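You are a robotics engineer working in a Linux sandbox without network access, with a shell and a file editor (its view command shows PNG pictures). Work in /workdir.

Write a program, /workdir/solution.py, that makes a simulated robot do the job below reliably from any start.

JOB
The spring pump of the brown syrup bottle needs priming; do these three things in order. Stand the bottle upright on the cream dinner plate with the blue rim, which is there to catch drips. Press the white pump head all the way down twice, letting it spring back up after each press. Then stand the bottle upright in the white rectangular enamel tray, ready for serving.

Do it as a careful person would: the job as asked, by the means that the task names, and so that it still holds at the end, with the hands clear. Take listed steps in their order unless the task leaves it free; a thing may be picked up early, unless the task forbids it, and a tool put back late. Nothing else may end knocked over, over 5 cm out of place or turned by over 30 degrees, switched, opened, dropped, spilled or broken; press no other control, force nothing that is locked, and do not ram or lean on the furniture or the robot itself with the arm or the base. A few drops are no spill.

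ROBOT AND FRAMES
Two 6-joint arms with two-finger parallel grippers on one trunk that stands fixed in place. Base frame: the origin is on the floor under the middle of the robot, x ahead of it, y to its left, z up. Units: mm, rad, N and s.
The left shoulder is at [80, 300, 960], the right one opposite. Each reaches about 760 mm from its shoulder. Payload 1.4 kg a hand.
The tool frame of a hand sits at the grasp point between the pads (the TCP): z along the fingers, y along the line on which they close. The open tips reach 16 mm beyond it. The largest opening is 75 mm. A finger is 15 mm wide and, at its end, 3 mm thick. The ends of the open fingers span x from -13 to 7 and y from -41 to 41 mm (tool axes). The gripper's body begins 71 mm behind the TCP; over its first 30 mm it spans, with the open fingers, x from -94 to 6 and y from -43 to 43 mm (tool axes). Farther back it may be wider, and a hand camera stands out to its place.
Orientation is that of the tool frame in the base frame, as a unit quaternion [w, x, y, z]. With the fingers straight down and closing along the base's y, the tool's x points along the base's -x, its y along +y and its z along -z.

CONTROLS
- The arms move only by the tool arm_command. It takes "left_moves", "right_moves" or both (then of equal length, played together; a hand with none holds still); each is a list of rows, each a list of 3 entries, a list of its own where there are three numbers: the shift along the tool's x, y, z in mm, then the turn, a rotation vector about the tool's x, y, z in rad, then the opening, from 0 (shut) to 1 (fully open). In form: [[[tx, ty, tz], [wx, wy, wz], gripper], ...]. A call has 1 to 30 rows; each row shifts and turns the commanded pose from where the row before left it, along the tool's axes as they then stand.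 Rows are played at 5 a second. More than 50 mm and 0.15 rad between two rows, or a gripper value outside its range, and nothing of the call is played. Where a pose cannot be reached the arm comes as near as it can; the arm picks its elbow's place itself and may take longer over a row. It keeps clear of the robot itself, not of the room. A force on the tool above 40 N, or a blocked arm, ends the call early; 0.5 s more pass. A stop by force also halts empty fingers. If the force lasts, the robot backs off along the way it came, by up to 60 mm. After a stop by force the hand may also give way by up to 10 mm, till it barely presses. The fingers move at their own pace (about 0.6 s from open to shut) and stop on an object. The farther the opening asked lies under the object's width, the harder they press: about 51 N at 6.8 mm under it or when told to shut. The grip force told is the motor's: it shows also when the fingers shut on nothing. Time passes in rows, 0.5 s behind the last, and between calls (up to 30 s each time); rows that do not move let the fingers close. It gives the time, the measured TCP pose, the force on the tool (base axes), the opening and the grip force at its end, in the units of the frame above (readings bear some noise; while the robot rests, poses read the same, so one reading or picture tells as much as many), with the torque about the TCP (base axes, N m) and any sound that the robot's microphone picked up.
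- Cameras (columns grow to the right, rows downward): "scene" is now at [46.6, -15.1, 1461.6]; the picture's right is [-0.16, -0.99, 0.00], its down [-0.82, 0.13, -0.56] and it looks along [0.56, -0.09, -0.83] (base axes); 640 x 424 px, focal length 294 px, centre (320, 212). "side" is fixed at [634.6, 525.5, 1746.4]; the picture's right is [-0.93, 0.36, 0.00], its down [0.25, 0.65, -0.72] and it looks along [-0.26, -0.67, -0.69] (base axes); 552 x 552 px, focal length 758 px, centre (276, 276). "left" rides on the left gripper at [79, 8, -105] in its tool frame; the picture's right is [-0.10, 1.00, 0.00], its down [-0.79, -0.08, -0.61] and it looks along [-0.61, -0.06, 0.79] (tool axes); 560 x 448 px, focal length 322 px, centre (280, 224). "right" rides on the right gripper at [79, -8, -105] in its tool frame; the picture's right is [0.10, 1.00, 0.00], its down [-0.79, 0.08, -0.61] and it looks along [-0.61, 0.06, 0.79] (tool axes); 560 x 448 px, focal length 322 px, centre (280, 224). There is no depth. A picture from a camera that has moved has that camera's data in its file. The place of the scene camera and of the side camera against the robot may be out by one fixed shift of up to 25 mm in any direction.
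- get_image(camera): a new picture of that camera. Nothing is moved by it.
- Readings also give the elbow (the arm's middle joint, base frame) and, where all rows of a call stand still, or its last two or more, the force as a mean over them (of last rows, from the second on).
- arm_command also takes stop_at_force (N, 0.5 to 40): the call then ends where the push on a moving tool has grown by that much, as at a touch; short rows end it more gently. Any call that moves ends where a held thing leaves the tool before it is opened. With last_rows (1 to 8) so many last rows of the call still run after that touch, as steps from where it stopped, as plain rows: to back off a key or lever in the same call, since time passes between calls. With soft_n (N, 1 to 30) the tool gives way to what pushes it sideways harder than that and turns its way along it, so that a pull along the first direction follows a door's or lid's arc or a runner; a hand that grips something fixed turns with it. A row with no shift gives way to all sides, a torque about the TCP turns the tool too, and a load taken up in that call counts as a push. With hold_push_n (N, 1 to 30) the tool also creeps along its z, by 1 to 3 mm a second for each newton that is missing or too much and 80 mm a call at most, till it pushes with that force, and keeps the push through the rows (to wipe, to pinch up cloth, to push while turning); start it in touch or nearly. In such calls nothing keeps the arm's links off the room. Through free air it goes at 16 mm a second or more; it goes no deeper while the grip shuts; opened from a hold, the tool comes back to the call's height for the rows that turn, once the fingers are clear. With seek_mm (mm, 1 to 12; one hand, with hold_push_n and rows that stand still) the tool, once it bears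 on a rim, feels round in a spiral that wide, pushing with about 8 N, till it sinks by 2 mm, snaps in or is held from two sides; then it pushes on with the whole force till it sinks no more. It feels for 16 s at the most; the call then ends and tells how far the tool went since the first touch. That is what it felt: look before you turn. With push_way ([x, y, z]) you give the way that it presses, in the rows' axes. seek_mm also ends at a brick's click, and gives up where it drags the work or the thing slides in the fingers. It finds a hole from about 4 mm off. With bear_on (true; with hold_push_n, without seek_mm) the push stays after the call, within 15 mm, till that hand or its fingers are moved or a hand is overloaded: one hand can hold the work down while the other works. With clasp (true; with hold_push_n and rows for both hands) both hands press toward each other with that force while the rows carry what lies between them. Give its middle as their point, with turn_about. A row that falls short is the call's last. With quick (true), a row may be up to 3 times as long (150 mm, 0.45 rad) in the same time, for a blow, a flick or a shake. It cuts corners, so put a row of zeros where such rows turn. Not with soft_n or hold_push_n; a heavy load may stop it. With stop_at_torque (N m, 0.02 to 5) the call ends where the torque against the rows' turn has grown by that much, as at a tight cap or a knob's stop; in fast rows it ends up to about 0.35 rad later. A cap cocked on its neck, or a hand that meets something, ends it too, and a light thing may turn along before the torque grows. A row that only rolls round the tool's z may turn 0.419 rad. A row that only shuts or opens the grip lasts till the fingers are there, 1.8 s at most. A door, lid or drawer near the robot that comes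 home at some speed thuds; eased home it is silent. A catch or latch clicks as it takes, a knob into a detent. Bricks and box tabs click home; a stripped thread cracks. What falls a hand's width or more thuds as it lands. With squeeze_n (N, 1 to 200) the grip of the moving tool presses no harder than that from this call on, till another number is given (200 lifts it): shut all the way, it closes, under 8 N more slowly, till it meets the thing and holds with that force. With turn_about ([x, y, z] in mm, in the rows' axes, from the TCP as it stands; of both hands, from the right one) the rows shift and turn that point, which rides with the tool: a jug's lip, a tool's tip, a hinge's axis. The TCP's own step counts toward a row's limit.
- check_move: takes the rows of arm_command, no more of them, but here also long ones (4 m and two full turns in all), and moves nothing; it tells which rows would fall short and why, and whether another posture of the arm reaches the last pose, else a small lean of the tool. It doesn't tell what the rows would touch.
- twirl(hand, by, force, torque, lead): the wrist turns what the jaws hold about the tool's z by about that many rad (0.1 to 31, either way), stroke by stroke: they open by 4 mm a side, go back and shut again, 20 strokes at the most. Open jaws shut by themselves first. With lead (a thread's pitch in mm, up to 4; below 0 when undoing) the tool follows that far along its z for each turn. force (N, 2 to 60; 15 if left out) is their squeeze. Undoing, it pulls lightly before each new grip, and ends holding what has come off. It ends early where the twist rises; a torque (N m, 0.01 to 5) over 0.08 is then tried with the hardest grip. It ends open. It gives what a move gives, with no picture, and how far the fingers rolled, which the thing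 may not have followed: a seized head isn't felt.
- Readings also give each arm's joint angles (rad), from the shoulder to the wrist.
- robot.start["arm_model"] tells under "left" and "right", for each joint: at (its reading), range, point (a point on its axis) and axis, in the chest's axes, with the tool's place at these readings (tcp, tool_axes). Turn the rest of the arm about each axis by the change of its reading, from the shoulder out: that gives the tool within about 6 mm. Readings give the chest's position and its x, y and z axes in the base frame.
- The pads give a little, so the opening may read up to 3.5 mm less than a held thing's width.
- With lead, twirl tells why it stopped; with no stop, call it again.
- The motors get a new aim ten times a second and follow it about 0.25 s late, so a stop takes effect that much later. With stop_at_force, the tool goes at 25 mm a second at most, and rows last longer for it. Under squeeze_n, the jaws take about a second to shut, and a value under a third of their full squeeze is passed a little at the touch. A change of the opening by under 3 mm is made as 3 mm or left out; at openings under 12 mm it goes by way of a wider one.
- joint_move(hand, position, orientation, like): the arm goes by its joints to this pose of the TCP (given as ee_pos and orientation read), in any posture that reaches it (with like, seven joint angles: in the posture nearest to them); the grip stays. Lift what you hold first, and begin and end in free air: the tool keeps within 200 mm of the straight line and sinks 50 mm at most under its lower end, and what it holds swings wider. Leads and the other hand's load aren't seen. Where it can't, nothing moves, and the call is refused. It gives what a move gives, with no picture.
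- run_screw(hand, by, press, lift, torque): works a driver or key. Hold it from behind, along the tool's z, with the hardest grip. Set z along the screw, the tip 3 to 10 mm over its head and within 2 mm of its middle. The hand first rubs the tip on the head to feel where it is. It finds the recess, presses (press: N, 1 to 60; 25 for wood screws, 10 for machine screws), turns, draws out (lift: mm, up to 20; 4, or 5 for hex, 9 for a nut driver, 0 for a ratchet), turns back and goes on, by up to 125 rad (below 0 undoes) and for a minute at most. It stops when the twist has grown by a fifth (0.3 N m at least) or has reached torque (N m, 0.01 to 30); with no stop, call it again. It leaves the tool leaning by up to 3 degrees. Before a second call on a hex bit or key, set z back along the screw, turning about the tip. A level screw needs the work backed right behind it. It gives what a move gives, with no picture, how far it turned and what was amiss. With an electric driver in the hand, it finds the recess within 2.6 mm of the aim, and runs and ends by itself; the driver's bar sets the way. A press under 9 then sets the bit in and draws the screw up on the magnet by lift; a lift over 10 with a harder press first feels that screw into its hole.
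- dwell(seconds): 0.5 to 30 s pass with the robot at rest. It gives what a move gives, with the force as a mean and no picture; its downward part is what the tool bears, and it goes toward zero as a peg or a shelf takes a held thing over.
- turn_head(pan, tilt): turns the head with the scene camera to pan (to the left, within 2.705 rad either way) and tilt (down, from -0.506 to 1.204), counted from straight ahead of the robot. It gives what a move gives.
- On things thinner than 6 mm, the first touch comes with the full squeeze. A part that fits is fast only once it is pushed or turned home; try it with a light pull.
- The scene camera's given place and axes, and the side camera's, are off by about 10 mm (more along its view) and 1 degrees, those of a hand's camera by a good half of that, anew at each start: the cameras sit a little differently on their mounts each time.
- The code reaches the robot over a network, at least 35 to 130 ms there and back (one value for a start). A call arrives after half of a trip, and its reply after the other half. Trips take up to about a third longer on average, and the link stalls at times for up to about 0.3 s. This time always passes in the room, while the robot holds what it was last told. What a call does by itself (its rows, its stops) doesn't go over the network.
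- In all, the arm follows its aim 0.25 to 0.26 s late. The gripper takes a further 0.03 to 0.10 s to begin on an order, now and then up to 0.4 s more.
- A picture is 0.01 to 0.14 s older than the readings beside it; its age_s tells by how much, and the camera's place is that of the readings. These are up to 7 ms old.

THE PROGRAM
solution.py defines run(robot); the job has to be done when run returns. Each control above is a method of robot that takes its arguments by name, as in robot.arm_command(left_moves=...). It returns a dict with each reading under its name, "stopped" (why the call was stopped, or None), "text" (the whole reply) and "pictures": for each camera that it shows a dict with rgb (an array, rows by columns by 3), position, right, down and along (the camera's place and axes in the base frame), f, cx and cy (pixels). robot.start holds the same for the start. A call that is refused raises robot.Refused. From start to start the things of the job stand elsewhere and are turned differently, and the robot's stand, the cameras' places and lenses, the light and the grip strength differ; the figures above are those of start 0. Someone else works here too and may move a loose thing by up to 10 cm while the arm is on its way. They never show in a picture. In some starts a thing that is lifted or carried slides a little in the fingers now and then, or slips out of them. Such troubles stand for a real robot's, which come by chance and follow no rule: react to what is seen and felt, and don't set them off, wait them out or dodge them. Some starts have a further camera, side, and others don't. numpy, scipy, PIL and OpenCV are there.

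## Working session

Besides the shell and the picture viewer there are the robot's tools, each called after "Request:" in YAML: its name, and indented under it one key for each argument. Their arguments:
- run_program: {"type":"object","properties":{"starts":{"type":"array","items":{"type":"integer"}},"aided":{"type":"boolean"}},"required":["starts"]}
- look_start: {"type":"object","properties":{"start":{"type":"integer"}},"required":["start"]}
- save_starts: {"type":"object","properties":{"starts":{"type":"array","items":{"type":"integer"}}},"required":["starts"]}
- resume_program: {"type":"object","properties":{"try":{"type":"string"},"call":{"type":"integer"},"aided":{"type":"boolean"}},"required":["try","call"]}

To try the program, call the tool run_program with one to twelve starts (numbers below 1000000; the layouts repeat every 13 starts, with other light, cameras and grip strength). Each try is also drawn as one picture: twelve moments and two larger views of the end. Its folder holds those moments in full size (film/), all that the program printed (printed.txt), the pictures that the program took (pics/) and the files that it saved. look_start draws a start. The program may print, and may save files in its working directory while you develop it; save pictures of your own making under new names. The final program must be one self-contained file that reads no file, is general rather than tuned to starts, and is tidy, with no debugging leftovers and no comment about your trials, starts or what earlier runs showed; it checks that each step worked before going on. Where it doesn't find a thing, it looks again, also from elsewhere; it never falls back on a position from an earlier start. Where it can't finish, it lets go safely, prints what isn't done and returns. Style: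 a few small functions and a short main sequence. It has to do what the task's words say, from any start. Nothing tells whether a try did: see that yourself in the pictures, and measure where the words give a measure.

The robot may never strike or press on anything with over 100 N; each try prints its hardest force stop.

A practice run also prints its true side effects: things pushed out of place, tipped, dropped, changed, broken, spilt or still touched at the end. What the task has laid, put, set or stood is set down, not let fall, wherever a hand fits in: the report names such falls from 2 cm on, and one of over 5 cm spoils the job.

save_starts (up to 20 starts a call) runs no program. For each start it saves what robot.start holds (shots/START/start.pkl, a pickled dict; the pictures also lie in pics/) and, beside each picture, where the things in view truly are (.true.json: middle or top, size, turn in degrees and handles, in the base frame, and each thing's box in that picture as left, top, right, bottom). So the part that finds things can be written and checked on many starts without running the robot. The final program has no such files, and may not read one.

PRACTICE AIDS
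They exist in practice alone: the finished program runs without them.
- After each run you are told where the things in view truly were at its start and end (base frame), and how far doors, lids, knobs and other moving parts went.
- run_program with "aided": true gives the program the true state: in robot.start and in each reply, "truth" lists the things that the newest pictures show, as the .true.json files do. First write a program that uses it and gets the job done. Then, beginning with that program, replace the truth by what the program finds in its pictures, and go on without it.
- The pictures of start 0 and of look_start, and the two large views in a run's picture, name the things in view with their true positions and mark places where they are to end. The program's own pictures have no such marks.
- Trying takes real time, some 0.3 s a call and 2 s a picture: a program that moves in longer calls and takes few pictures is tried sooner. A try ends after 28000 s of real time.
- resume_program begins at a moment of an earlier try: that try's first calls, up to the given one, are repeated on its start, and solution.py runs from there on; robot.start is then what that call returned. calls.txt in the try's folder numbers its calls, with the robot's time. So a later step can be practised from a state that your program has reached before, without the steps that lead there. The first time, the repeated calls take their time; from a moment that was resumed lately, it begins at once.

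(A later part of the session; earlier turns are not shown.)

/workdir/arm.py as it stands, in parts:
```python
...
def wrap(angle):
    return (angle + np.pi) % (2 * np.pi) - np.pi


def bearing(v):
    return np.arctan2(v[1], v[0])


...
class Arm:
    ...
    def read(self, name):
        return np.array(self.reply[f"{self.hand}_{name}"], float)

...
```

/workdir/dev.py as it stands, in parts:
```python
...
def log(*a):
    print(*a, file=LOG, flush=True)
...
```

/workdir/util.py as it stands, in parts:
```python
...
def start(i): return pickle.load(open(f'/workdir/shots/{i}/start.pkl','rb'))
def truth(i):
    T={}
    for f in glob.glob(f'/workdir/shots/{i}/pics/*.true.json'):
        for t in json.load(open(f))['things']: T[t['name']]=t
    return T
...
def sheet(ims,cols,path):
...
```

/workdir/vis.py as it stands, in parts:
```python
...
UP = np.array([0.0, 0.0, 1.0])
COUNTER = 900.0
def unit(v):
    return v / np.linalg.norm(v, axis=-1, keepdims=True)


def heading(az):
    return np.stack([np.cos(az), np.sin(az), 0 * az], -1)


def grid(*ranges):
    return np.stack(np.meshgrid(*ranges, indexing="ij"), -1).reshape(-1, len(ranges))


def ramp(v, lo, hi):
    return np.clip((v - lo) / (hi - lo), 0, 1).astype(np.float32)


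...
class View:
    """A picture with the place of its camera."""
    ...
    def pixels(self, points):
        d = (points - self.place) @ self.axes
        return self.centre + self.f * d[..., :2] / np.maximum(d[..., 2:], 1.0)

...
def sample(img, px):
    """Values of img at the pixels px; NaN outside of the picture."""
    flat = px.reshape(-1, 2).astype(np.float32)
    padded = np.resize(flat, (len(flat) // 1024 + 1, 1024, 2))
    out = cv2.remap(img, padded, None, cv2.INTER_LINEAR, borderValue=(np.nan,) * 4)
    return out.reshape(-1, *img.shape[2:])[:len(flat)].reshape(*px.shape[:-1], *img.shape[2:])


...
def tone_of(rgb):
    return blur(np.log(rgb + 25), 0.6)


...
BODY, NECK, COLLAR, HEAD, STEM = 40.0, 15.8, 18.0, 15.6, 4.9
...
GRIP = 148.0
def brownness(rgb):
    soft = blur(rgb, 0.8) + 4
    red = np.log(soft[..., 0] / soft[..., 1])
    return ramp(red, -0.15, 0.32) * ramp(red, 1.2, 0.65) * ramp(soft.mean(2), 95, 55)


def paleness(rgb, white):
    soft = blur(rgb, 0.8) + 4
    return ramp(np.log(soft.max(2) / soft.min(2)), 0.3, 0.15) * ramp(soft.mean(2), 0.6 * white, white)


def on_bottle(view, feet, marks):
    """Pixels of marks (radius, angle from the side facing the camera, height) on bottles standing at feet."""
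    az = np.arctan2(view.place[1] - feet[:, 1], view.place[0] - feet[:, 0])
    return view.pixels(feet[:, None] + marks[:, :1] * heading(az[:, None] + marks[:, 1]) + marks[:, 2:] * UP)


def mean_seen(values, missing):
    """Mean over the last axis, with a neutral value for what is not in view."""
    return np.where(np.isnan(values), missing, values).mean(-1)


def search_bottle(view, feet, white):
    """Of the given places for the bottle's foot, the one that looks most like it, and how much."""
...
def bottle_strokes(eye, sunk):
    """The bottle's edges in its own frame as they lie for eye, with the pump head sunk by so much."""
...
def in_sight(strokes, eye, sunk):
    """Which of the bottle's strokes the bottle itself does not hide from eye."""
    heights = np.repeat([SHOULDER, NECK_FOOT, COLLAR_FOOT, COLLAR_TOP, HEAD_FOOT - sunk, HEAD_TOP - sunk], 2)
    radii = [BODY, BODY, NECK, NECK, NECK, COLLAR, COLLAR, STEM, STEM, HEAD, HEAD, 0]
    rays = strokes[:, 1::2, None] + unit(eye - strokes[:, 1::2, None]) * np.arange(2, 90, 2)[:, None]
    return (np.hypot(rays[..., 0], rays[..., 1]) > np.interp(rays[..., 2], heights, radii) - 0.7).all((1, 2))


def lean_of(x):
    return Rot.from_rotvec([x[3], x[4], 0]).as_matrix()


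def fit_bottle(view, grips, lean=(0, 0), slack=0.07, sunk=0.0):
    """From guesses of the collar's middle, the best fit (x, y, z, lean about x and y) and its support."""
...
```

```bash
cd /workdir; cat scene.py; cat arm.py; cat jk.py; cat dev.py; cat mini.py
```

```text
CELL = 5.0
MAP_X, MAP_Y = np.arange(250, 901, CELL), np.arange(-700, 701, CELL)
MAP = grid(MAP_X, MAP_Y).reshape(len(MAP_X), len(MAP_Y), 2)


class Dish:
    """A shallow dish whose rim is a rectangle with round corners; a plate is all corner."""

    def __init__(self, name, length, width, corner, rim):
        self.name, self.half, self.corner, self.rim = name, np.array([length, width]) / 2 - corner, corner, COUNTER + rim
        self.yaws = np.radians(np.arange(0, 180, 5)) if self.half.any() else np.zeros(1)
        self.middle, self.yaw = None, 0.0

    def beyond(self, offsets, yaw):
        """How far points at these offsets from the middle lie outside of the rim."""
        d = abs(offsets @ [[np.cos(yaw), -np.sin(yaw)], [np.sin(yaw), np.cos(yaw)]]) - self.half
        return np.linalg.norm(np.maximum(d, 0), axis=-1) + np.minimum(d.max(-1), 0) - self.corner

    def strokes(self):
        if not self.half.any():
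            return self.corner * heading(polyline([[0], [2 * np.pi]], [20])[..., 0])
        (a, b), c = self.half, self.corner
        two = polyline([(-a, b + c, 0), (a, b + c, 0), (a + c, b, 0), (a + c, -b, 0)], (6, 0, 4))
        return np.concatenate([two, -two])


def top_view(view, img, height):
    return sample(view.visible(img), view.pixels(np.dstack([MAP, np.full(MAP.shape[:2], height)])))


def roughness(view):
    """How speckled the picture is; about 1 on the counter's stone."""
    grey = blur(np.log(view.rgb.mean(2) + 25), 0.7)
    spread = np.sqrt(blur((grey - blur(grey, 2.0)) ** 2, 1.5))
    return spread / np.nanpercentile(top_view(view, spread, COUNTER), 65)


def dish_guesses(view, dish, count=5):
    """Places and turns at which a plain pale patch has the dish's shape."""
    plain = ramp(roughness(view), 0.75, 0.35) * ramp(blur(view.rgb.min(2), 1.0), 45, 80)
    plain = np.nan_to_num(top_view(view, plain, dish.rim) - 0.5)
    span = np.arange(-190, 191, CELL)
    scores = []
    for yaw in dish.yaws:
        beyond = dish.beyond(grid(span, span), yaw).reshape(len(span), -1)
        inside, around = beyond < -8, abs(beyond - 16) < 10
        scores.append(cv2.filter2D(plain, -1, inside / inside.sum() - around / around.sum(), borderType=0))
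    scores = np.array(scores)
    for _ in range(count):
        k, i, j = np.unravel_index(scores.argmax(), scores.shape)
        yield MAP[i, j], dish.yaws[k], scores[k, i, j]
        scores[abs(np.sin(dish.yaws - dish.yaws[k])) < 0.25, max(i - 5, 0):i + 6, max(j - 5, 0):j + 6] = -1


def fit_dish(view, dish, slack):
    """The dish's rim as x, y, z and yaw, its height free by slack, and how good the find is."""
    def outline(x):
        rim = np.array([x[0], x[1], dish.rim]) + dish.strokes() @ Rot.from_euler("z", x[3]).as_matrix().T * x[2]
        return view.pixels(rim)

    tone, best = view.visible(tone_of(view.rgb)), (None, 0)
    for middle, yaw, score in dish_guesses(view, dish):
        x, support = fit_outline(tone, outline, [*middle, 1, yaw], [6, 6, slack, 0.04 if dish.half.any() else 1e-4],
                                 lambda xs: 0.2 * ((xs[:, 2] - 1) / slack) ** 2, (7, 3))
        best = max(best, (x, support + score, support, score), key=lambda found: found[1])
    return best


SIDE = {"left": 1.0, "right": -1.0}
FINGER = np.array([(-38, 0, -30), (-6, 0, 17), (6, 0, 17), (12, 0, -55), (-38, 0, -71), (6, 3, 17), (12, 17, -40)])
WRIST = np.array([-44.0, 0.0, -166.3])


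class Trouble(Exception):
    """The job cannot go on."""


def wrap(angle):
    return (angle + np.pi) % (2 * np.pi) - np.pi


def bearing(v):
    return np.arctan2(v[1], v[0])


def tool_axes(az, pitch):
    """Fingers along the azimuth az, pitch below level, closing in the level."""
    return Rot.from_euler("ZY", [az, np.pi / 2 + pitch]).as_matrix()


def arm_base(hand):
    return np.array([60.0, 300.0 * SIDE[hand], 960.0])


def to_polar(hand, p, axes):
    """A pose as the wrist's bearing, distance and height and the three wrist angles."""
    w = p + axes @ WRIST - arm_base(hand)
    tilt, yaw, roll = (Rot.from_euler("z", -bearing(w)) * Rot.from_matrix(axes)).as_euler("YXZ")
    return np.array([bearing(w), np.hypot(w[0], w[1]), w[2], tilt % (2 * np.pi), yaw, roll])


def from_polar(hand, s):
    axes = (Rot.from_euler("z", s[0]) * Rot.from_euler("YXZ", s[3:])).as_matrix()
    return arm_base(hand) + s[1] * heading(s[0]) + s[2] * UP - axes @ WRIST, axes


def strain(hand, p, axes):
    """How near a pose is to the arm's limits: 0 when easy, 1 at a limit."""
    _, far, high, tilt, yaw, _ = to_polar(hand, p, axes)
    upper, fore = 264.0, 252.2
    r, z = far - 20 - 74 * np.sin(tilt), high - 74 * np.cos(tilt)
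    span = np.hypot(r, z)
    bend = np.arccos(np.clip((span ** 2 - upper ** 2 - fore ** 2) / (2 * upper * fore), -1, 1))
    shoulder = np.arctan2(r, z) - np.arctan2(fore * np.sin(bend), upper + fore * np.cos(bend))
    wrist = tilt - shoulder - bend - 0.24
    return max(0, (span - 420) / 93, (bend - 2.4) / 0.4, (abs(yaw) - 0.6) / 0.9, (abs(wrist) - 1.1) / 0.4,
               (-shoulder - 0.7) / 0.5)


class Arm:
    """One arm with its commanded pose, its last readings and what its camera has taught about its errors."""

    def __init__(self, robot, hand):
        self.robot, self.hand, self.reply = robot, hand, robot.start
        self.p, self.axes = self.measured()
        self.opening, self.droop, self.twist = 1.0, 0.0, 0.0
        view = View(robot.start["pictures"][hand])
        self.told_mount = self.axes.T @ (view.place - self.p), self.axes.T @ view.axes
        self.mount, self.open_pictures = None, [robot.start["pictures"][hand]]

    def read(self, name):
        return np.array(self.reply[f"{self.hand}_{name}"], float)

    def measured(self):
        return self.read("ee_pos"), Rot.from_quat(np.roll(self.read("orientation"), -1)).as_matrix()

    def play(self, path, **options):
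        """Go through the poses of path; False if the robot stopped on the way."""
        for first in range(0, len(path), 30):
            rows = []
            for p, axes in path[first:first + 30]:
                turn = Rot.from_matrix(self.axes.T @ axes).as_rotvec()
                rows.append([(self.axes.T @ (p - self.p)).tolist(), turn.tolist(), float(self.opening)])
                self.p, self.axes = p, axes
            self.reply = self.robot.arm_command(**{f"{self.hand}_moves": rows}, **options)
            log_move(self)  # DEV
            if self.reply["stopped"]:
                self.p, self.axes = self.measured()
                return False
        return True

    def shares(self, p, axes, step):
        turn = Rot.from_matrix(self.axes.T @ axes).magnitude()
        count = int(max(np.linalg.norm(p - self.p), 330 * turn) / step) + 1
        return np.arange(1, count + 1) / count

    def go(self, p, axes=None, step=25, **options):
        """Move in a straight line, step mm a row."""
        axes = self.axes if axes is None else axes
        turn = Rot.from_matrix(self.axes.T @ axes).as_rotvec()
        return self.play([(self.p + (p - self.p) * k, self.axes @ Rot.from_rotvec(turn * k).as_matrix())
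                          for k in self.shares(p, axes, step)], **options)

    def swing(self, p, axes):
        """Move round the arm's base, so that the wrist stays between its first and last place."""
        a, b = to_polar(self.hand, self.p, self.axes), to_polar(self.hand, p, axes)
        return self.play([from_polar(self.hand, a + (b - a) * k) for k in self.shares(p, axes, 28)])

    def grip(self, opening, rows=3):
        self.opening = opening
        return self.play([(self.p, self.axes)] * rows)

    def park(self):
        return self.swing(np.array([330.0, 300.0 * SIDE[self.hand], 1310.0]), tool_axes(0, 0.17))

    def aim(self, p, az, pitch):
        """The axes to command at p for the fingers truly to lie at this azimuth and pitch."""
        axes = tool_axes(az, pitch)
        across = heading(to_polar(self.hand, p, axes)[0] + np.pi / 2)
        return (Rot.from_rotvec(-self.droop * across) * Rot.from_matrix(axes) * Rot.from_euler("z", -self.twist)).as_matrix()

    def error_axes(self):
        """The level parts of the axes about which the hand droops and twists."""
        return np.array([heading(to_polar(self.hand, self.p, self.axes)[0] + np.pi / 2), self.axes[:, 2]])[:, :2].T

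    def look(self):
        """A picture of the hand's camera, placed by the readings, and the TCP's place at that moment."""
        picture = self.robot.get_image(camera=self.hand)["pictures"][self.hand]
        view = View(picture)
        axes = view.axes @ self.told_mount[1].T
        p = view.place - axes @ self.told_mount[0]
        if self.read("grip_width") > 74 and len(self.open_pictures) < 6:
            self.open_pictures.append(picture)
            self.mount = find_mount(self.open_pictures, *self.told_mount)
        view.place, view.axes = p + axes @ self.mount[0], axes @ self.mount[1]
        for side in (1, -1):
            view.hide(p + ((FINGER + [0, self.read("grip_width") / 2, 0]) * [1, side, 1]) @ axes.T)
        return view, p

UPPER, FORE, LINK = 264.0, 252.2, 74.0
GIVE = np.array([0, 1 / 80, 1 / 80, 1 / 7.5, 1 / 7.5, 1 / 7.5]) / 1000


def joints_of(hand, p, axes):
    az, far, high, tilt, yaw, roll = to_polar(hand, p, axes)
    r, z = far - 20 - LINK * np.sin(tilt), high - LINK * np.cos(tilt)
    bend = np.arccos(np.clip((r * r + z * z - UPPER ** 2 - FORE ** 2) / (2 * UPPER * FORE), -1, 1))
    shoulder = np.arctan2(r, z) - np.arctan2(FORE * np.sin(bend), UPPER + FORE * np.cos(bend))
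    return np.array([az, shoulder, bend, tilt - shoulder - bend, yaw, roll])


def pose_of(hand, q):
    slopes, lengths = np.cumsum(q[1:4]), np.array([UPPER, FORE, LINK])
    return from_polar(hand, np.array([q[0], 20 + lengths @ np.sin(slopes), lengths @ np.cos(slopes), slopes[2], q[4], q[5]]))


def levers(hand, q):
    return np.array([(pose_of(hand, q + d)[0][2] - pose_of(hand, q - d)[0][2]) / 2e-3 for d in np.eye(6) * 1e-3])


def loaded(hand, p, axes, lift):
    q = joints_of(hand, p, axes)
    return pose_of(hand, q + GIVE * levers(hand, q) * lift)


import pickle
np.set_printoptions(precision=1, suppress=True, linewidth=200)
LOG = open("log.txt", "w")
SHOTS = []
def log(*a):
    print(*a, file=LOG, flush=True)
def log_move(s):
    m, M = s.measured()
    log(' ', s.hand[0], 't', s.reply['clock'], 'cmd', s.p, 'err', m - s.p, 'rot', np.degrees(Rot.from_matrix(M @ s.axes.T).as_rotvec()), 'F', s.read('force'), 'w', s.read('grip_width'), s.read('grip_force'), s.reply['stopped'] or '', [l for l in s.reply['text'].split('\n') if 'sound' in l or 'hear' in l or 'short' in l] or '')
    if 'truth' in s.reply:
        T = things(s.reply)
        if B in T: log('      true', T[B]['centre'], 'tilt', T[B]['tilt'], 'yaw', T[B]['yaw'], 'pump', T.get('syrup pump', {}).get('now'))
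B = 'cocoa syrup bottle'
def things(r): return {t['name']: t for t in r['truth']}

class Mini(Arm):
    def __init__(self, robot, hand):
        self.robot, self.hand = robot, hand
        self.reply = robot.dwell(seconds=0.5)
        self.p, self.axes = self.measured(); self.opening = 0.0

def jl(a, q0):
    qm = joints_of(a.hand, *a.measured()); qc = joints_of(a.hand, a.p, a.axes)
    log('      dq', np.degrees(qc - qm), 'drift', np.degrees(qm - q0), 'lever', levers(a.hand, qm), 'pos', a.measured()[0] - pose_of(a.hand, q0)[0])
```

```bash
cd /workdir; for f in exp1.py exp2.py exp3.py util.py kin.py t_scene.py t_spout.py t_above.py; do echo "#### $f"; cat $f; done; ls runs; ls shots/0 shots/0/pics
```

```text
#### exp1.py


def sight(arm, grip, wide):
    view, p = arm.look()
    lean = -arm.error_axes() @ [arm.droop, arm.twist]
    turn = Rot.from_euler("z", bearing(arm.axes[:, 2])).as_matrix()
    offsets = grid(np.arange(-wide, wide + 1, 6.0), np.arange(-wide, wide + 1, 3.5), np.arange(-45, 46, 3.0))
    foot, score = search_bottle(view, grip - GRIP * UP + offsets @ turn.T, 90)
    x, support = fit_bottle(view, foot + GRIP * UP, lean)
    offset = lean_of(x).T @ (x[:3] - p)
    log('sight', turn.T @ offset, 'score %.2f sup %.2f mount %.2f' % (score, support, arm.mount[2]), 'lean', np.degrees(np.linalg.solve(arm.error_axes(), -x[3:])))
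    return offset, x, p

def servo(arm, grip, az, pitch, want, rounds, tol, wide=40, learn=False):
    for k in range(rounds):
        offset, x, p = sight(arm, grip, wide)
        grip = p + offset
        if learn and k == 0: arm.droop, arm.twist = np.linalg.solve(arm.error_axes(), -x[3:])
        err = offset + want
        if np.linalg.norm(err) < tol: break
        arm.go(arm.p + err, arm.aim(arm.p + err, az, pitch), step=15)
    return grip

def run(robot):
    T = things(robot.start)
    arms = {h: Arm(robot, h) for h in SIDE}
    for a in arms.values():
        a.park(); a.look()
    robot.turn_head(pan=0, tilt=0.85)
    a = arms['right']
    grip = np.array(T[B]['centre'][:2] + [COUNTER + GRIP]); spout = np.radians(T[B]['yaw'] - 90)
    az = bearing(grip - arm_base(a.hand)); rel = wrap(spout - az)
    az += np.sign(rel) * max(0, abs(rel) - np.radians(90)); pitch = np.radians(12); u = heading(az)
    p = grip - 160 * u + 15 * UP
    a.swing(p + 70 * UP, a.aim(p, az, pitch)); a.go(p)
    grip = servo(a, grip, az, pitch, -60 * u + 4 * UP, 1, 3, 100, True)
    grip = servo(a, grip, az, pitch, -35 * u + 2 * UP, 2, 3, 40, True)
    grip = servo(a, grip, az, pitch, 2 * u, 5, 2.5)
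    a.grip(0); sight(a, grip, 20); robot.get_image(camera='side')
    p0, R0 = a.measured()
    a.go(a.p + 50 * UP, step=10); sight(a, a.measured()[0], 20); robot.get_image(camera='side')
    plate = np.array(T['dirty plate']['centre'][:2] + [0.]) - np.array(T[B]['centre'][:2] + [0.]) + p0 + 8 * UP
    az = bearing(plate - arm_base(a.hand)); u = heading(az)
    p = plate + 45 * UP + a.p - a.measured()[0]
    a.go(p, a.aim(p, az, pitch), step=15)
    robot.get_image(camera='scene'); robot.get_image(camera='side'); sight(a, a.measured()[0], 20)
    for k in range(9):
        a.go(a.p - 10 * UP, step=5)
    robot.get_image(camera='scene'); sight(a, a.measured()[0], 20)
    a.grip(0.6); a.grip(1); sight(a, a.measured()[0], 20)
    grip = a.measured()[0]
    a.go(a.p - 90 * u + 15 * UP, step=15)
    pitch = np.radians(35)
    p = grip - 70 * u + 70 * UP
    a.go(p, a.aim(p, az, pitch)); a.grip(0)
    tip = tool_axes(az, pitch) @ [6, 0, 16]
    grip = servo(a, grip, az, pitch, (HEAD_TOP - GRIP + 8) * UP - tip, 5, 2.5)
    robot.get_image(camera='side')
    for k in range(14):
        if not a.go(a.p - 5 * UP, step=5): break
        if k % 3 == 2: a.look()
    a.look(); robot.get_image(camera='side')
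    a.go(a.p + 80 * UP, step=10); a.look()
#### exp2.py

def sight(arm, grip, wide):
    view, p = arm.look()
    lean = -arm.error_axes() @ [arm.droop, arm.twist]
    turn = Rot.from_euler("z", bearing(arm.axes[:, 2])).as_matrix()
    x, support = fit_bottle(view, [grip], lean)
    if support < 0.55:
        offsets = grid(np.arange(-wide, wide + 1, 6.0), np.arange(-wide, wide + 1, 3.5), np.arange(-45, 46, 3.0))
        foot, score = search_bottle(view, grip - GRIP * UP + offsets @ turn.T, 90); g = foot + GRIP * UP
        x, support = fit_bottle(view, [grip] + [view.place + (g - view.place) * k for k in (0.74, 0.81, 0.87, 0.93, 1, 1.08, 1.16)], lean)
    offset = lean_of(x).T @ (x[:3] - p)
    log('sight', turn.T @ offset, 'sup %.2f mount %.2f' % (support, arm.mount[2]), 'lean', np.degrees(np.linalg.solve(arm.error_axes(), -x[3:])))
    if support < 0.45: raise Trouble
    return offset, x, p

def run(robot):
    T = things(robot.start)
    arms = {h: Arm(robot, h) for h in SIDE}
    for a in arms.values():
        a.park(); a.look()
    a = arms['right']
    grip = np.array(T[B]['centre'][:2] + [COUNTER + GRIP])
    az = bearing(grip - arm_base(a.hand)); u = heading(az)
    for pitch in np.radians(np.arange(40, 5, -5)):
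        if strain(a.hand, grip + 75 * UP, tool_axes(az, pitch + 0.1)) < 0.8: break
    log('pitch', np.degrees(pitch), 'D', np.linalg.norm((grip - arm_base(a.hand))[:2]))
    p = grip - 110 * u + 80 * UP
    a.swing(p + 40 * UP, a.aim(p, az, pitch - 0.2)); a.look(); a.go(p)
    tip = tool_axes(az, pitch) @ [6, 0, 16]
    try:
        offset, x, p = sight(a, grip, 100); grip = p + offset
        a.droop, a.twist = np.linalg.solve(a.error_axes(), -x[3:])
        a.opening = 0
        grip = servo(a, grip, az, pitch, (HEAD_TOP - GRIP + 20) * UP - tip - 30 * u, 1, 2.5)
        grip = servo(a, grip, az, pitch, (HEAD_TOP - GRIP + 15) * UP - tip, 2, 2.5, 100)
        grip = servo(a, grip, az, pitch, (HEAD_TOP - GRIP + 6) * UP - tip, 4, 2.5)
    except Trouble: return
    p0, R0 = a.p, a.axes
    q0 = joints_of(a.hand, *a.measured()); log('q', q0)
    for F in (4, 8, 11, 14, 18, 22, 26, 30):
        a.play([(a.p, a.axes)] * 12, hold_push_n=F, push_way=(a.axes.T @ -UP).tolist(), bear_on=True)
        log('F', F, 'pos', a.measured()[0] - pose_of(a.hand, q0)[0])
        if F in (14, 30): a.look()
        if a.reply['stopped']: break
    a.go(a.p + 10 * UP, step=5); a.go(a.p + 20 * UP, step=5); a.look()
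#### exp3.py

def jm(a, p, R):
    a.reply = a.robot.joint_move(hand=a.hand, position=p.tolist(), orientation=np.roll(Rot.from_matrix(R).as_quat(), 1).tolist(), like=a.read('joint angles').tolist())
    a.p, a.axes = p, R

def run(robot):
    a = Mini(robot, 'left')
    for P, pitch in (([590, 210, 900.], 0.95), ([660, 130, 900.], 0.8), ([500, 150, 900.], 1.3)):
        P = np.array(P); az = bearing(P - arm_base('left')); R0 = tool_axes(az, pitch)
        a.swing(P + 120 * UP, R0); a.go(P + 45 * UP, step=10)
        for k in range(12):
            a.go(a.p - 5 * UP, step=5)
            if a.measured()[0][2] - a.p[2] > 10: break
        p0 = a.p + 6 * UP; a.go(p0); q0 = joints_of(a.hand, *a.measured())
        for F in np.arange(2, 37, 1.5):
            try: jm(a, *loaded(a.hand, p0, R0, -F))
            except robot.Refused as e: log('X refused', e); break
            m, M = a.measured()
            log('X', F, 'err', m - a.p, np.linalg.norm(m - a.p).round(), 'rot', np.degrees(Rot.from_matrix(M @ a.axes.T).magnitude()).round(1), 'dq', np.degrees(joints_of(a.hand, a.p, a.axes) - joints_of(a.hand, m, M)), a.read('force'), a.reply['stopped'] or '')
            if a.reply['stopped']: a.p, a.axes = m, M; break
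        a.go(p0 + 5 * UP, R0, step=15); a.go(p0 + 100 * UP)
#### util.py
import pickle,json,glob,numpy as np,cv2
from PIL import Image
def start(i): return pickle.load(open(f'/workdir/shots/{i}/start.pkl','rb'))
def truth(i):
    T={}
    for f in glob.glob(f'/workdir/shots/{i}/pics/*.true.json'):
        for t in json.load(open(f))['things']: T[t['name']]=t
    return T
def loadpic(path):
    p=json.load(open(path.replace('.png','.json')))
    for k in ('position','right','down','along'): p[k]=np.array(p[k],float)
    p['rgb']=np.array(Image.open(path).convert('RGB'))
    return p
def proj(p,P):
    d=np.asarray(P,float)-p['position']
    z=d@p['along']
    return np.stack([p['cx']+p['f']*(d@p['right'])/z,p['cy']+p['f']*(d@p['down'])/z],-1)
def ray(p,u,v):
    return p['along']+p['right']*(u-p['cx'])/p['f']+p['down']*(v-p['cy'])/p['f']
def sheet(ims,cols,path):
    h=max(i.shape[0] for i in ims); w=max(i.shape[1] for i in ims)
    rows=(len(ims)+cols-1)//cols
    W=np.zeros((rows*h,cols*w,3),np.uint8)
    for k,i in enumerate(ims):
        if i.ndim==2: i=np.dstack([i]*3)
        W[(k//cols)*h:(k//cols)*h+i.shape[0],(k%cols)*w:(k%cols)*w+i.shape[1]]=i
    Image.fromarray(W).save(path)
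#### kin.py
import numpy as np
from scipy.spatial.transform import Rotation as Rot
SIDE={'left':1.0,'right':-1.0}
def axes(az,pitch):
    "fingers along azimuth az, pitch below level, closing level"
    return Rot.from_euler('ZY',[az,np.pi/2+pitch]).as_matrix()
def ik(hand,p,R):
    w=p-44*R[:,0]-166.3*R[:,2]-np.array([60,300*SIDE[hand],960])
    q1=np.arctan2(w[1],w[0])
    th,a,b=Rot.from_matrix(Rot.from_euler('z',-q1).as_matrix()@R).as_euler('YXZ')
    if th<-np.pi/2: th+=2*np.pi
    r=np.hypot(w[0],w[1])-20-74*np.sin(th); z=w[2]-74*np.cos(th)
    L1,L2=264,np.hypot(245,60);d=np.hypot(r,z)
    c=(d*d-L1*L1-L2*L2)/(2*L1*L2)
    if abs(c)>1: return None
    e=np.arccos(c)
    q2=np.arctan2(r,z)-np.arctan2(L2*np.sin(e),L1+L2*np.cos(e))
    q3=e+np.arctan2(60,245)
    return np.array([q1,q2,q3,th-q2-q3,a,b]),d
if __name__=='__main__':
    from util import *
    np.set_printoptions(precision=2,suppress=True,linewidth=200)
    s=start(0)
    for h in SIDE:
        q=s[h+'_orientation'];print(ik(h,np.array(s[h+'_ee_pos']),Rot.from_quat(q[1:]+q[:1]).as_matrix()),s[h+'_joint angles'])
    for pitch in (0,15,30,45):
      print('pitch',pitch)
      for off in (0,30,60,75):
        ok=[]
        for r in range(200,820,10):
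            o=ik('right',np.array([60+r,-300,1047.]),axes(np.radians(off),np.radians(pitch)))
            if o is not None and o[1]<505 and -1.4<o[0][1] and o[0][2]<2.95 and abs(o[0][3])<1.45 and abs(o[0][4])<1.45 and abs(o[0][5])<1.95: ok.append(r)
        print('  off',off,ok[:1],ok[-1:],len(ok))
    for i in range(13):
        T=truth(i);b=T['cocoa syrup bottle'];sp=b['yaw']-90
        row=f'{i:2d} spout {(sp+180)%360-180:5.0f}'
        for n in ('cocoa syrup bottle','dirty plate','enamel tray'):
            c=T[n]['centre']
            row+=' | '+n.split()[-1]
            for h in SIDE:
                dx,dy=c[0]-60,c[1]-300*SIDE[h]
                row+=f' {h[0]} {np.hypot(dx,dy):4.0f}'
                if 'bottle' in n: row+=f' ({(sp-np.degrees(np.arctan2(dy,dx))+180)%360-180:4.0f})'
        print(row)
#### t_scene.py
exec(open('vis.py').read()); exec(open('scene.py').read())
from util import *
import time
np.set_printoptions(precision=2,suppress=True,linewidth=200)
ims=[]
plate=Dish('plate',230,230,115,24); tray=Dish('tray',280,170,12,30)
for i in range(12):
    pic=pickle.load(open(f'runs/004_start{i}/log.pkl','rb'))[0]['pic']; v=View(pic); T=truth(i)
    im=cv2.resize(pic['rgb'],None,fx=2,fy=2,interpolation=cv2.INTER_CUBIC); row=''
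    t=time.time()
    for d,n in ((plate,'dirty plate'),(tray,'enamel tray')):
        x,q,sup,sc=fit_dish(v,d,0.03)
        c=v.place[:2]+(x[:2]-v.place[:2])/x[2]
        row+=f" | err {x[:2]-T[n]['centre'][:2]} scaled {(c-T[n]['centre'][:2]).round()} k {x[2]:.3f} sup {sup:.2f} sc {sc:.2f}"
        if d is tray: row+=' yaw %.1f'%((np.degrees(x[3])-T[n]['yaw']+45)%90-45)
        for s in v.pixels(np.array([x[0],x[1],d.rim])+d.strokes()@Rot.from_euler('z',x[3]).as_matrix().T*x[2]): cv2.polylines(im,[((s*2+.5)*16).astype(np.int32)],False,(255,0,0),1,cv2.LINE_AA,4)
    print(i,row,'%.1fs'%(time.time()-t)); ims.append(im[250:600,200:1120])
sheet(ims,2,'pics/v1.png')
#### t_spout.py
exec(open('vis.py').read()); exec(open('arm.py').read())
from util import *
np.set_printoptions(precision=1,suppress=True,linewidth=200)
def prep(run,st,hand='right'):
    s=start(st); pic=s['pictures'][hand]; v=View(pic)
    p=np.array(s[hand+'_ee_pos']); A=Rot.from_quat(np.roll(s[hand+'_orientation'],-1)).as_matrix()
    told=A.T@(v.place-p),A.T@v.axes
    f=sorted(glob.glob(f'runs/{run}/pics/*_{hand}.png'))[:5]
    return told,find_mount([loadpic(x) for x in f],*told)
ims=[]
for run,st,n,g0 in (('005_start2',2,'012',[67,1,4]),('006_start8',8,'013',[25,5,-96]),('006_start8',8,'009',[109,4,-94])):
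    told,mount=prep(run,st)
    pic=loadpic(f'runs/{run}/pics/{n}_right.png'); view=View(pic)
    axes=view.axes@told[1].T; p=view.place-axes@told[0]
    view.place,view.axes=p+axes@mount[0],axes@mount[1]
    turn=Rot.from_euler('z',bearing(axes[:,2])).as_matrix()
    x,sup=fit_bottle(view,[p+turn@g0]); print(sup)
    T=lean_of(x); ft=x[:3]-GRIP*T[:,2]
    s=np.radians(truth(st)['cocoa syrup bottle']['yaw']-90)
    rs=np.arange(-50,130,0.25); zs=np.arange(200,150,-0.25)
    P=ft+(rs[None,:,None]*heading(s)+zs[:,None,None]*UP)@T.T
    im=np.nan_to_num(sample(view.rgb,view.pixels(P))).astype(np.uint8).copy()
    for r in range(-40,130,10): cv2.line(im,(int((r+50)*4),0),(int((r+50)*4),8 if r%50 else 200),(255,0,0),1)
    for z in range(160,200,10): cv2.line(im,(0,int((200-z)*4)),(720,int((200-z)*4)),(0,255,0),1)
    an=np.radians(np.arange(-180,180,1.0)); zs=np.arange(120,0,-0.6)
    P=ft+(40*heading(s+an)[None]+zs[:,None,None]*UP)@T.T
    lab=np.nan_to_num(sample(view.rgb,view.pixels(P))).astype(np.uint8).copy()
    for k in range(0,360,30): cv2.line(lab,(k,0),(k,10),(255,0,0),1)
    ims.append(np.hstack([im,lab]))
for i in (1,6,0):
    pic=pickle.load(open(f'runs/004_start{i}/log.pkl','rb'))[0]['pic']; v=View(pic); T=truth(i)['cocoa syrup bottle']
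    ft,sc=search_bottle(v,np.array([*T['centre'][:2],900])+grid(np.arange(-50,50,2.),np.arange(-50,50,2.),[0.]),200)
    s=np.radians(T['yaw']-90); P=ft+(40*heading(s+an)[None]+zs[:,None,None]*UP)
    ims.append(np.nan_to_num(sample(v.rgb,v.pixels(P))).astype(np.uint8))
sheet(ims[:3]+[np.hstack(ims[3:])],1,'pics/v1.png')
#### t_above.py
import sys,time
exec(open('vis.py').read()); exec(open('arm.py').read())
from util import *
np.set_printoptions(precision=1,suppress=True,linewidth=200)
FINGER=np.array([(-38,0,-29.6),(-6,0,17),(6,0,17),(12,0,-55),(-38,0,-71),(6,3,17),(6,17,-34),(12,17,-55)],float)
def prep(run,st):
    s=start(st); pic=s['pictures']['right']; v=View(pic)
    p=np.array(s['right_ee_pos']); A=Rot.from_quat(np.roll(s['right_orientation'],-1)).as_matrix()
    told=A.T@(v.place-p),A.T@v.axes
    f=sorted(glob.glob(f'runs/{run}/pics/*_right.png'))[:5]
    return told,find_mount([loadpic(x) for x in f],*told)
ims=[]
for run,st,items in (('005_start2',2,[('014',75),('021',75),('024',35),('027',35),('033',35),('056',0),('063',0),('074',0),('087',0)]),('006_start8',8,[('009',75),('013',0),('015',0),('017',0),('019',0),('022',0)]),('006_start7',7,[('009',75),('013',0),('015',0)])):
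    told,mount=prep(run,st)
    for n,w in items:
        pic=loadpic(f'runs/{run}/pics/{n}_right.png'); view=View(pic)
        axes=view.axes@told[1].T; p=view.place-axes@told[0]
        view.place,view.axes=p+axes@mount[0],axes@mount[1]
        for sg in (1,-1): view.hide(p+((FINGER+[0,w/2,0])*[1,sg,1])@axes.T)
        t=time.time()
        turn=Rot.from_euler('z',bearing(axes[:,2])).as_matrix()
        offs=grid(np.arange(-30,130,6.),np.arange(-50,50,3.5),np.arange(-120,30,3.))
        foot,score=search_bottle(view,p-GRIP*UP+offs@turn.T,90); g=foot+GRIP*UP
        x,sup=fit_bottle(view,[view.place+(g-view.place)*k for k in (0.74,0.81,0.87,0.93,1,1.08,1.16)])
        print(run,n,turn.T@(g-p),turn.T@(x[:3]-p),np.degrees(x[3:]),'%.2f %.2f  %.1fs'%(score,sup,time.time()-t))
        im=pic['rgb'].copy(); im[view.hidden>0]=im[view.hidden>0]*0.6+[0,0,80]
        T=lean_of(x); ft=x[:3]-GRIP*T[:,2]; eye=T.T@(view.place-ft); S=bottle_strokes(eye,0); S=S[in_sight(S,eye,0)]
        for s in view.pixels(ft+S@T.T): cv2.polylines(im,[(s*16).astype(np.int32)],False,(0,255,0),1,cv2.LINE_AA,4)
        ims.append(im[0:380,120:440])
sheet(ims,6,'pics/v1.png')
002_start0
003_start0
004_start0
004_start1
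004_start10
004_start11
004_start2
004_start3
004_start4
004_start5
004_start6
004_start7
004_start8
004_start9
005_start2
006_start7
006_start8
007_start2
008_start2
009_start2
010_start2
011_start2
011_start4
011_start8
012_start2
013_start2
shots/0:
pics
start.pkl

shots/0/pics:
000_left.json
000_left.png
000_left.true.json
000_right.json
000_right.png
000_right.true.json
000_scene.json
000_scene.png
000_scene.true.json
000_side.json
000_side.png
000_side.true.json
```

View /workdir/start0/pics/000_scene.png

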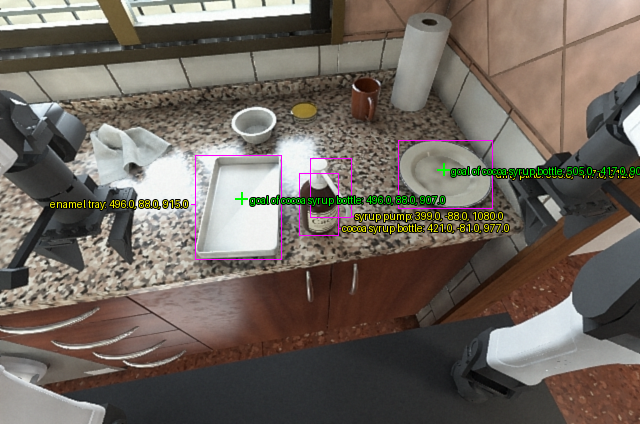

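```bash
cd /workdir; cat > t_tab.py <<'E'
from util import *
for i in range(20):
    T=truth(i); b=T['cocoa syrup bottle']; p=T['dirty plate']; t=T['enamel tray']
    print(i,'B',b['centre'][:2],'spout %4.0f'%((b['yaw']-90+180)%360-180),'P',p['centre'][:2],'T',t['centre'][:2],t['yaw'],t['size'][:2], 'side' in start(i)['pictures'])
T=truth(0)
for k,v in T.items(): print(k,v['centre'],v.get('size'))
ims=[]
for i in range(12):
    pic=pickle.load(open(f'runs/004_start{i}/log.pkl','rb'))[0]['pic']
    ims.append(pic['rgb'][60:330,60:600])
sheet(ims,3,'pics/v1.png')
E
python3 t_tab.py
```

```text
0 B [421.0, -81.0] spout -163 P [505.0, -417.0] T [496.0, 88.0] -7.0 [280.0, 170.0] True
1 B [504.0, -47.0] spout -152 P [584.0, -318.0] T [496.0, 313.0] -51.0 [280.0, 170.0] True
2 B [501.0, 35.0] spout  -70 P [606.0, -176.0] T [494.0, 437.0] -83.0 [280.0, 170.0] True
3 B [485.0, 40.0] spout  123 P [600.0, -278.0] T [473.0, 305.0] -72.0 [280.0, 170.0] True
4 B [608.0, -24.0] spout   -1 P [473.0, -305.0] T [459.0, 285.0] 43.0 [280.0, 170.0] True
5 B [638.0, 77.0] spout   62 P [517.0, -259.0] T [496.0, 319.0] -134.0 [280.0, 170.0] True
6 B [632.0, -68.0] spout -178 P [561.0, -295.0] T [527.0, 213.0] -103.0 [280.0, 170.0] True
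7 B [463.0, -53.0] spout   -4 P [581.0, -341.0] T [516.0, 361.0] -119.0 [280.0, 170.0] True
8 B [413.0, -80.0] spout  107 P [431.0, -315.0] T [459.0, 268.0] 115.0 [280.0, 170.0] True
9 B [472.0, 55.0] spout  -71 P [467.0, -273.0] T [502.0, 351.0] -31.0 [280.0, 170.0] True
10 B [504.0, 22.0] spout  133 P [542.0, -326.0] T [572.0, 254.0] 12.0 [280.0, 170.0] True
11 B [541.0, -45.0] spout  -25 P [689.0, -293.0] T [592.0, 277.0] 9.0 [280.0, 170.0] True
12 B [662.0, 89.0] spout  -68 P [434.0, -157.0] T [473.0, 210.0] -72.0 [280.0, 170.0] True
13 B [421.0, -81.0] spout -163 P [505.0, -417.0] T [496.0, 88.0] -7.0 [280.0, 170.0] True
14 B [504.0, -47.0] spout -152 P [584.0, -318.0] T [496.0, 313.0] -51.0 [280.0, 170.0] True
15 B [501.0, 35.0] spout  -70 P [606.0, -176.0] T [494.0, 437.0] -83.0 [280.0, 170.0] True
16 B [485.0, 40.0] spout  123 P [600.0, -278.0] T [473.0, 305.0] -72.0 [280.0, 170.0] True
17 B [608.0, -24.0] spout   -1 P [473.0, -305.0] T [459.0, 285.0] 43.0 [280.0, 170.0] True
18 B [638.0, 77.0] spout   62 P [517.0, -259.0] T [496.0, 319.0] -134.0 [280.0, 170.0] True
19 B [632.0, -68.0] spout -178 P [561.0, -295.0] T [527.0, 213.0] -103.0 [280.0, 170.0] True
cocoa syrup bottle [421.0, -81.0, 977.0] [80.0, 80.0, 154.0]
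dirty plate [505.0, -417.0, 912.0] [230.0, 230.0, 24.0]
syrup pump [399.0, -88.0, 1080.0] None
enamel tray [496.0, 88.0, 915.0] [280.0, 170.0, 30.0]
```

View /workdir/pics/v1.png

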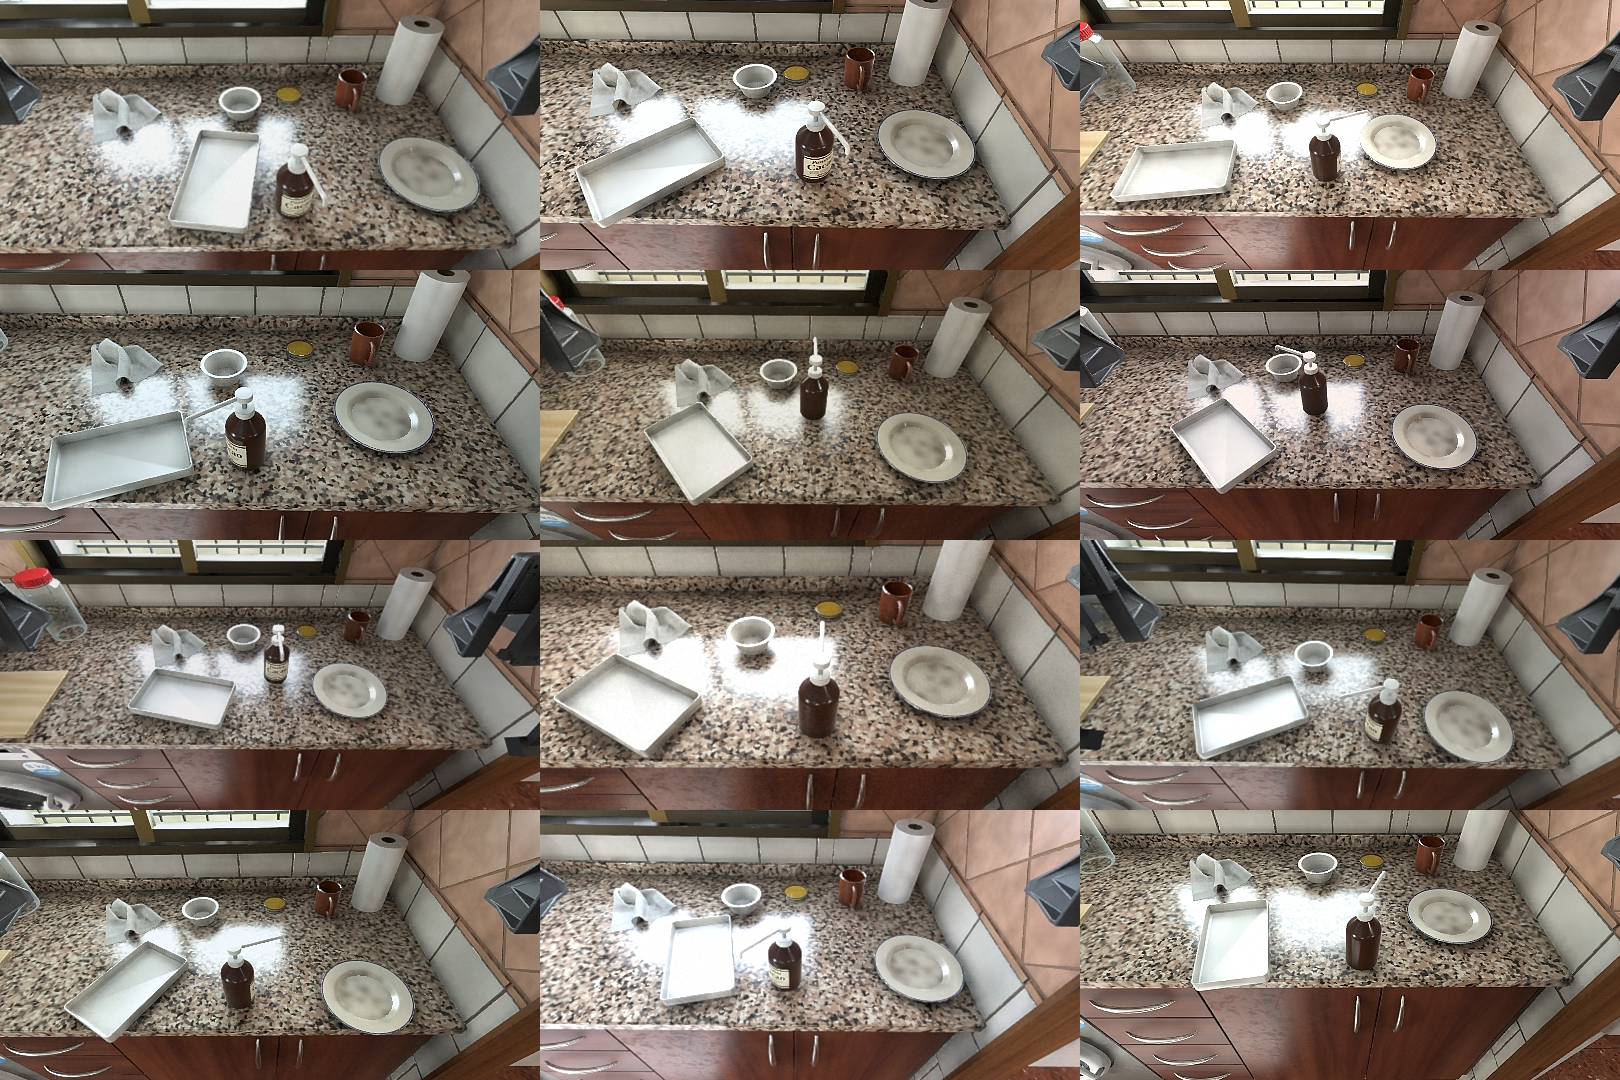

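```bash
cd /workdir; cat > spout.py <<'E'


SPOUT_HEIGHT, SPOUT_RADIUS, NOZZLE, LABEL = 184.0, 4.5, 105.0, 1.1


def find_spout(view, foot):
    """The spout's azimuth, from the pale bar itself and from the label, which is on the same side."""
    azimuths, turns = np.radians(np.arange(-180, 180, 2)), np.linspace(-1.3, 1.3, 21)
    marks = grid([BODY], turns, np.arange(20, 86, 5))
    label = np.nanmean(sample(1 - brownness(view.rgb), on_bottle(view, foot[None], marks)).reshape(len(turns), -1), 1)
    off = abs(wrap(bearing(view.place - foot) + turns - azimuths[:, None]))
    agreement = (ramp(off, LABEL + 0.15, LABEL - 0.15) * (ramp(label, 0.2, 0.7) - 0.5)).mean(1)

    bars = view.pixels(foot + SPOUT_HEIGHT * UP + heading(azimuths)[:, None] * np.linspace(24, 100, 24)[:, None])
    across = unit(np.gradient(bars, axis=1))[..., ::-1] * [1, -1]
    width = view.f * SPOUT_RADIUS / np.linalg.norm(foot + SPOUT_HEIGHT * UP - view.place)
    tone = tone_of(view.rgb)
    cuts = np.stack([sample(tone, bars + across * k) for k in np.arange(-2, 2.1, 0.5) * width], 2)
    pale = mean_seen(sample(paleness(view.rgb, 170), bars), 0)
    rough = np.linalg.norm(np.diff(cuts[:, :, 3:6], axis=1), axis=-1).mean(2)
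    side = np.linalg.norm(np.diff(cuts[:, :, [0, 8]], axis=1), axis=-1).mean(2)
    ridge = np.minimum(*[np.linalg.norm(cuts[:, :, 3:6].mean(2) - cuts[:, :, k], axis=-1) for k in (0, 8)])
    ridge = (ridge / (ridge + 0.15)).mean(1)
    smooth = (0.05 / (0.05 + rough)).mean(1)
    return azimuths, agreement, pale, ridge, smooth
E
cat > t_sp2.py <<'E'
exec(open('vis.py').read()); exec(open('scene.py').read()); exec(open('arm.py').read()); exec(open('spout.py').read())
from util import *
import time
np.set_printoptions(precision=1,suppress=True,linewidth=200)
ims=[]; plots=[]
for i in range(12):
    pic=pickle.load(open(f'runs/004_start{i}/log.pkl','rb'))[0]['pic']; v=View(pic); T=truth(i)['cocoa syrup bottle']
    t=time.time()
    ft,sc=search_bottle(v,grid(np.arange(320,780,5.),np.arange(-600,600,4.),[COUNTER]),200)
    t1=time.time()-t
    g=ft+GRIP*UP
    x,sup=fit_bottle(v,[g],slack=0.02)
    foot=x[:3]-GRIP*lean_of(x)[:,2]
    k=(COUNTER-v.place[2])/(foot[2]-v.place[2]); f2=v.place+(foot-v.place)*k
    print(i,ft[:2]-T['centre'][:2],'%.2f %.1fs'%(sc,t1),'fit',foot-[*T['centre'][:2],900],f2[:2]-T['centre'][:2],np.degrees(x[3:]),'%.2f'%sup)
    az,ag,pale,ridge,smooth=find_spout(v,foot)
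    P=np.zeros((200,360,3),np.uint8)+255
    for val,c in ((ag+0.5,(255,0,0)),(pale,(0,180,0)),(ridge,(0,0,255)),(smooth,(200,0,200))):
        cv2.polylines(P,[np.stack([np.arange(180)*2,199-199*val],1).astype(np.int32)],False,c,1,cv2.LINE_AA)
    s=int((T['yaw']-90+180)%360); cv2.line(P,(s,0),(s,200),(0,0,0),1)
    Z=4; c=v.pixels(foot+120*UP).astype(int)
    im=cv2.resize(pic['rgb'],None,fx=Z,fy=Z,interpolation=cv2.INTER_CUBIC)
    R=lean_of(x); eye=R.T@(v.place-foot); S=bottle_strokes(eye,0); S=S[in_sight(S,eye,0)]
    for s in v.pixels(foot+S@R.T): cv2.polylines(im,[((s*Z+1.5)*16).astype(np.int32)],False,(0,255,0),1,cv2.LINE_AA,4)
    ims.append(np.vstack([im[(c[1]-45)*Z:(c[1]+45)*Z,(c[0]-45)*Z:(c[0]+45)*Z],P]))
sheet(ims,4,'pics/v1.png')
E
python3 t_sp2.py
```

```text
0 [-21.  13.] 2.57 0.2s fit [ -7.5   5.1 -15.5] [-16.8   7.1] [-1.   0.4] 0.63
1 [ 6. 15.] 2.70 0.3s fit [10.5 16.4 -2.2] [ 8.7 16.5] [-0.1  0.4] 0.62
2 [-11.   1.] 2.95 0.2s fit [-14.7   0.8   6.2] [-10.    1.2] [-0.7 -0. ] 0.61
3 [-20. -12.] 2.87 0.2s fit [-25.1 -10.3   5.2] [-21.4 -10.1] [ 0.6 -0. ] 0.71
4 [  7. -16.] 3.03 0.2s fit [  6.  -16.1   1.1] [  7.1 -16.1] [-0.  -0.1] 0.83
5 [-8.  3.] 3.34 0.2s fit [-12.1   0.9   2.3] [-9.8  1.2] [-0.6  0.4] 0.82
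6 [-2. 16.] 2.50 0.2s fit [ 14.1  15.8 -14.3] [-0.2 17. ] [0.2 0.4] 0.78
7 [ 7. 17.] 3.01 0.2s fit [12.8 16.3 -2.3] [11.1 16.4] [0.6 0.1] 0.57
8 [  7. -24.] 2.58 0.2s fit [ 16.9 -24.9 -11.1] [  9.8 -22.9] [ 1.2 -0.5] 0.70
9 [-22.  -3.] 2.78 0.2s fit [-14.   -0.7 -19.8] [-27.4  -2.5] [-0.6 -0.1] 0.61
10 [-4. 14.] 2.74 0.2s fit [-8.9 13.8  7.5] [-3.1 14.3] [ 0.7 -0.2] 0.53
11 [ 34. -11.] 3.16 0.2s fit [26.3 -8.9 10.7] [35.9 -9.9] [ 0.5 -0.2] 0.65
```

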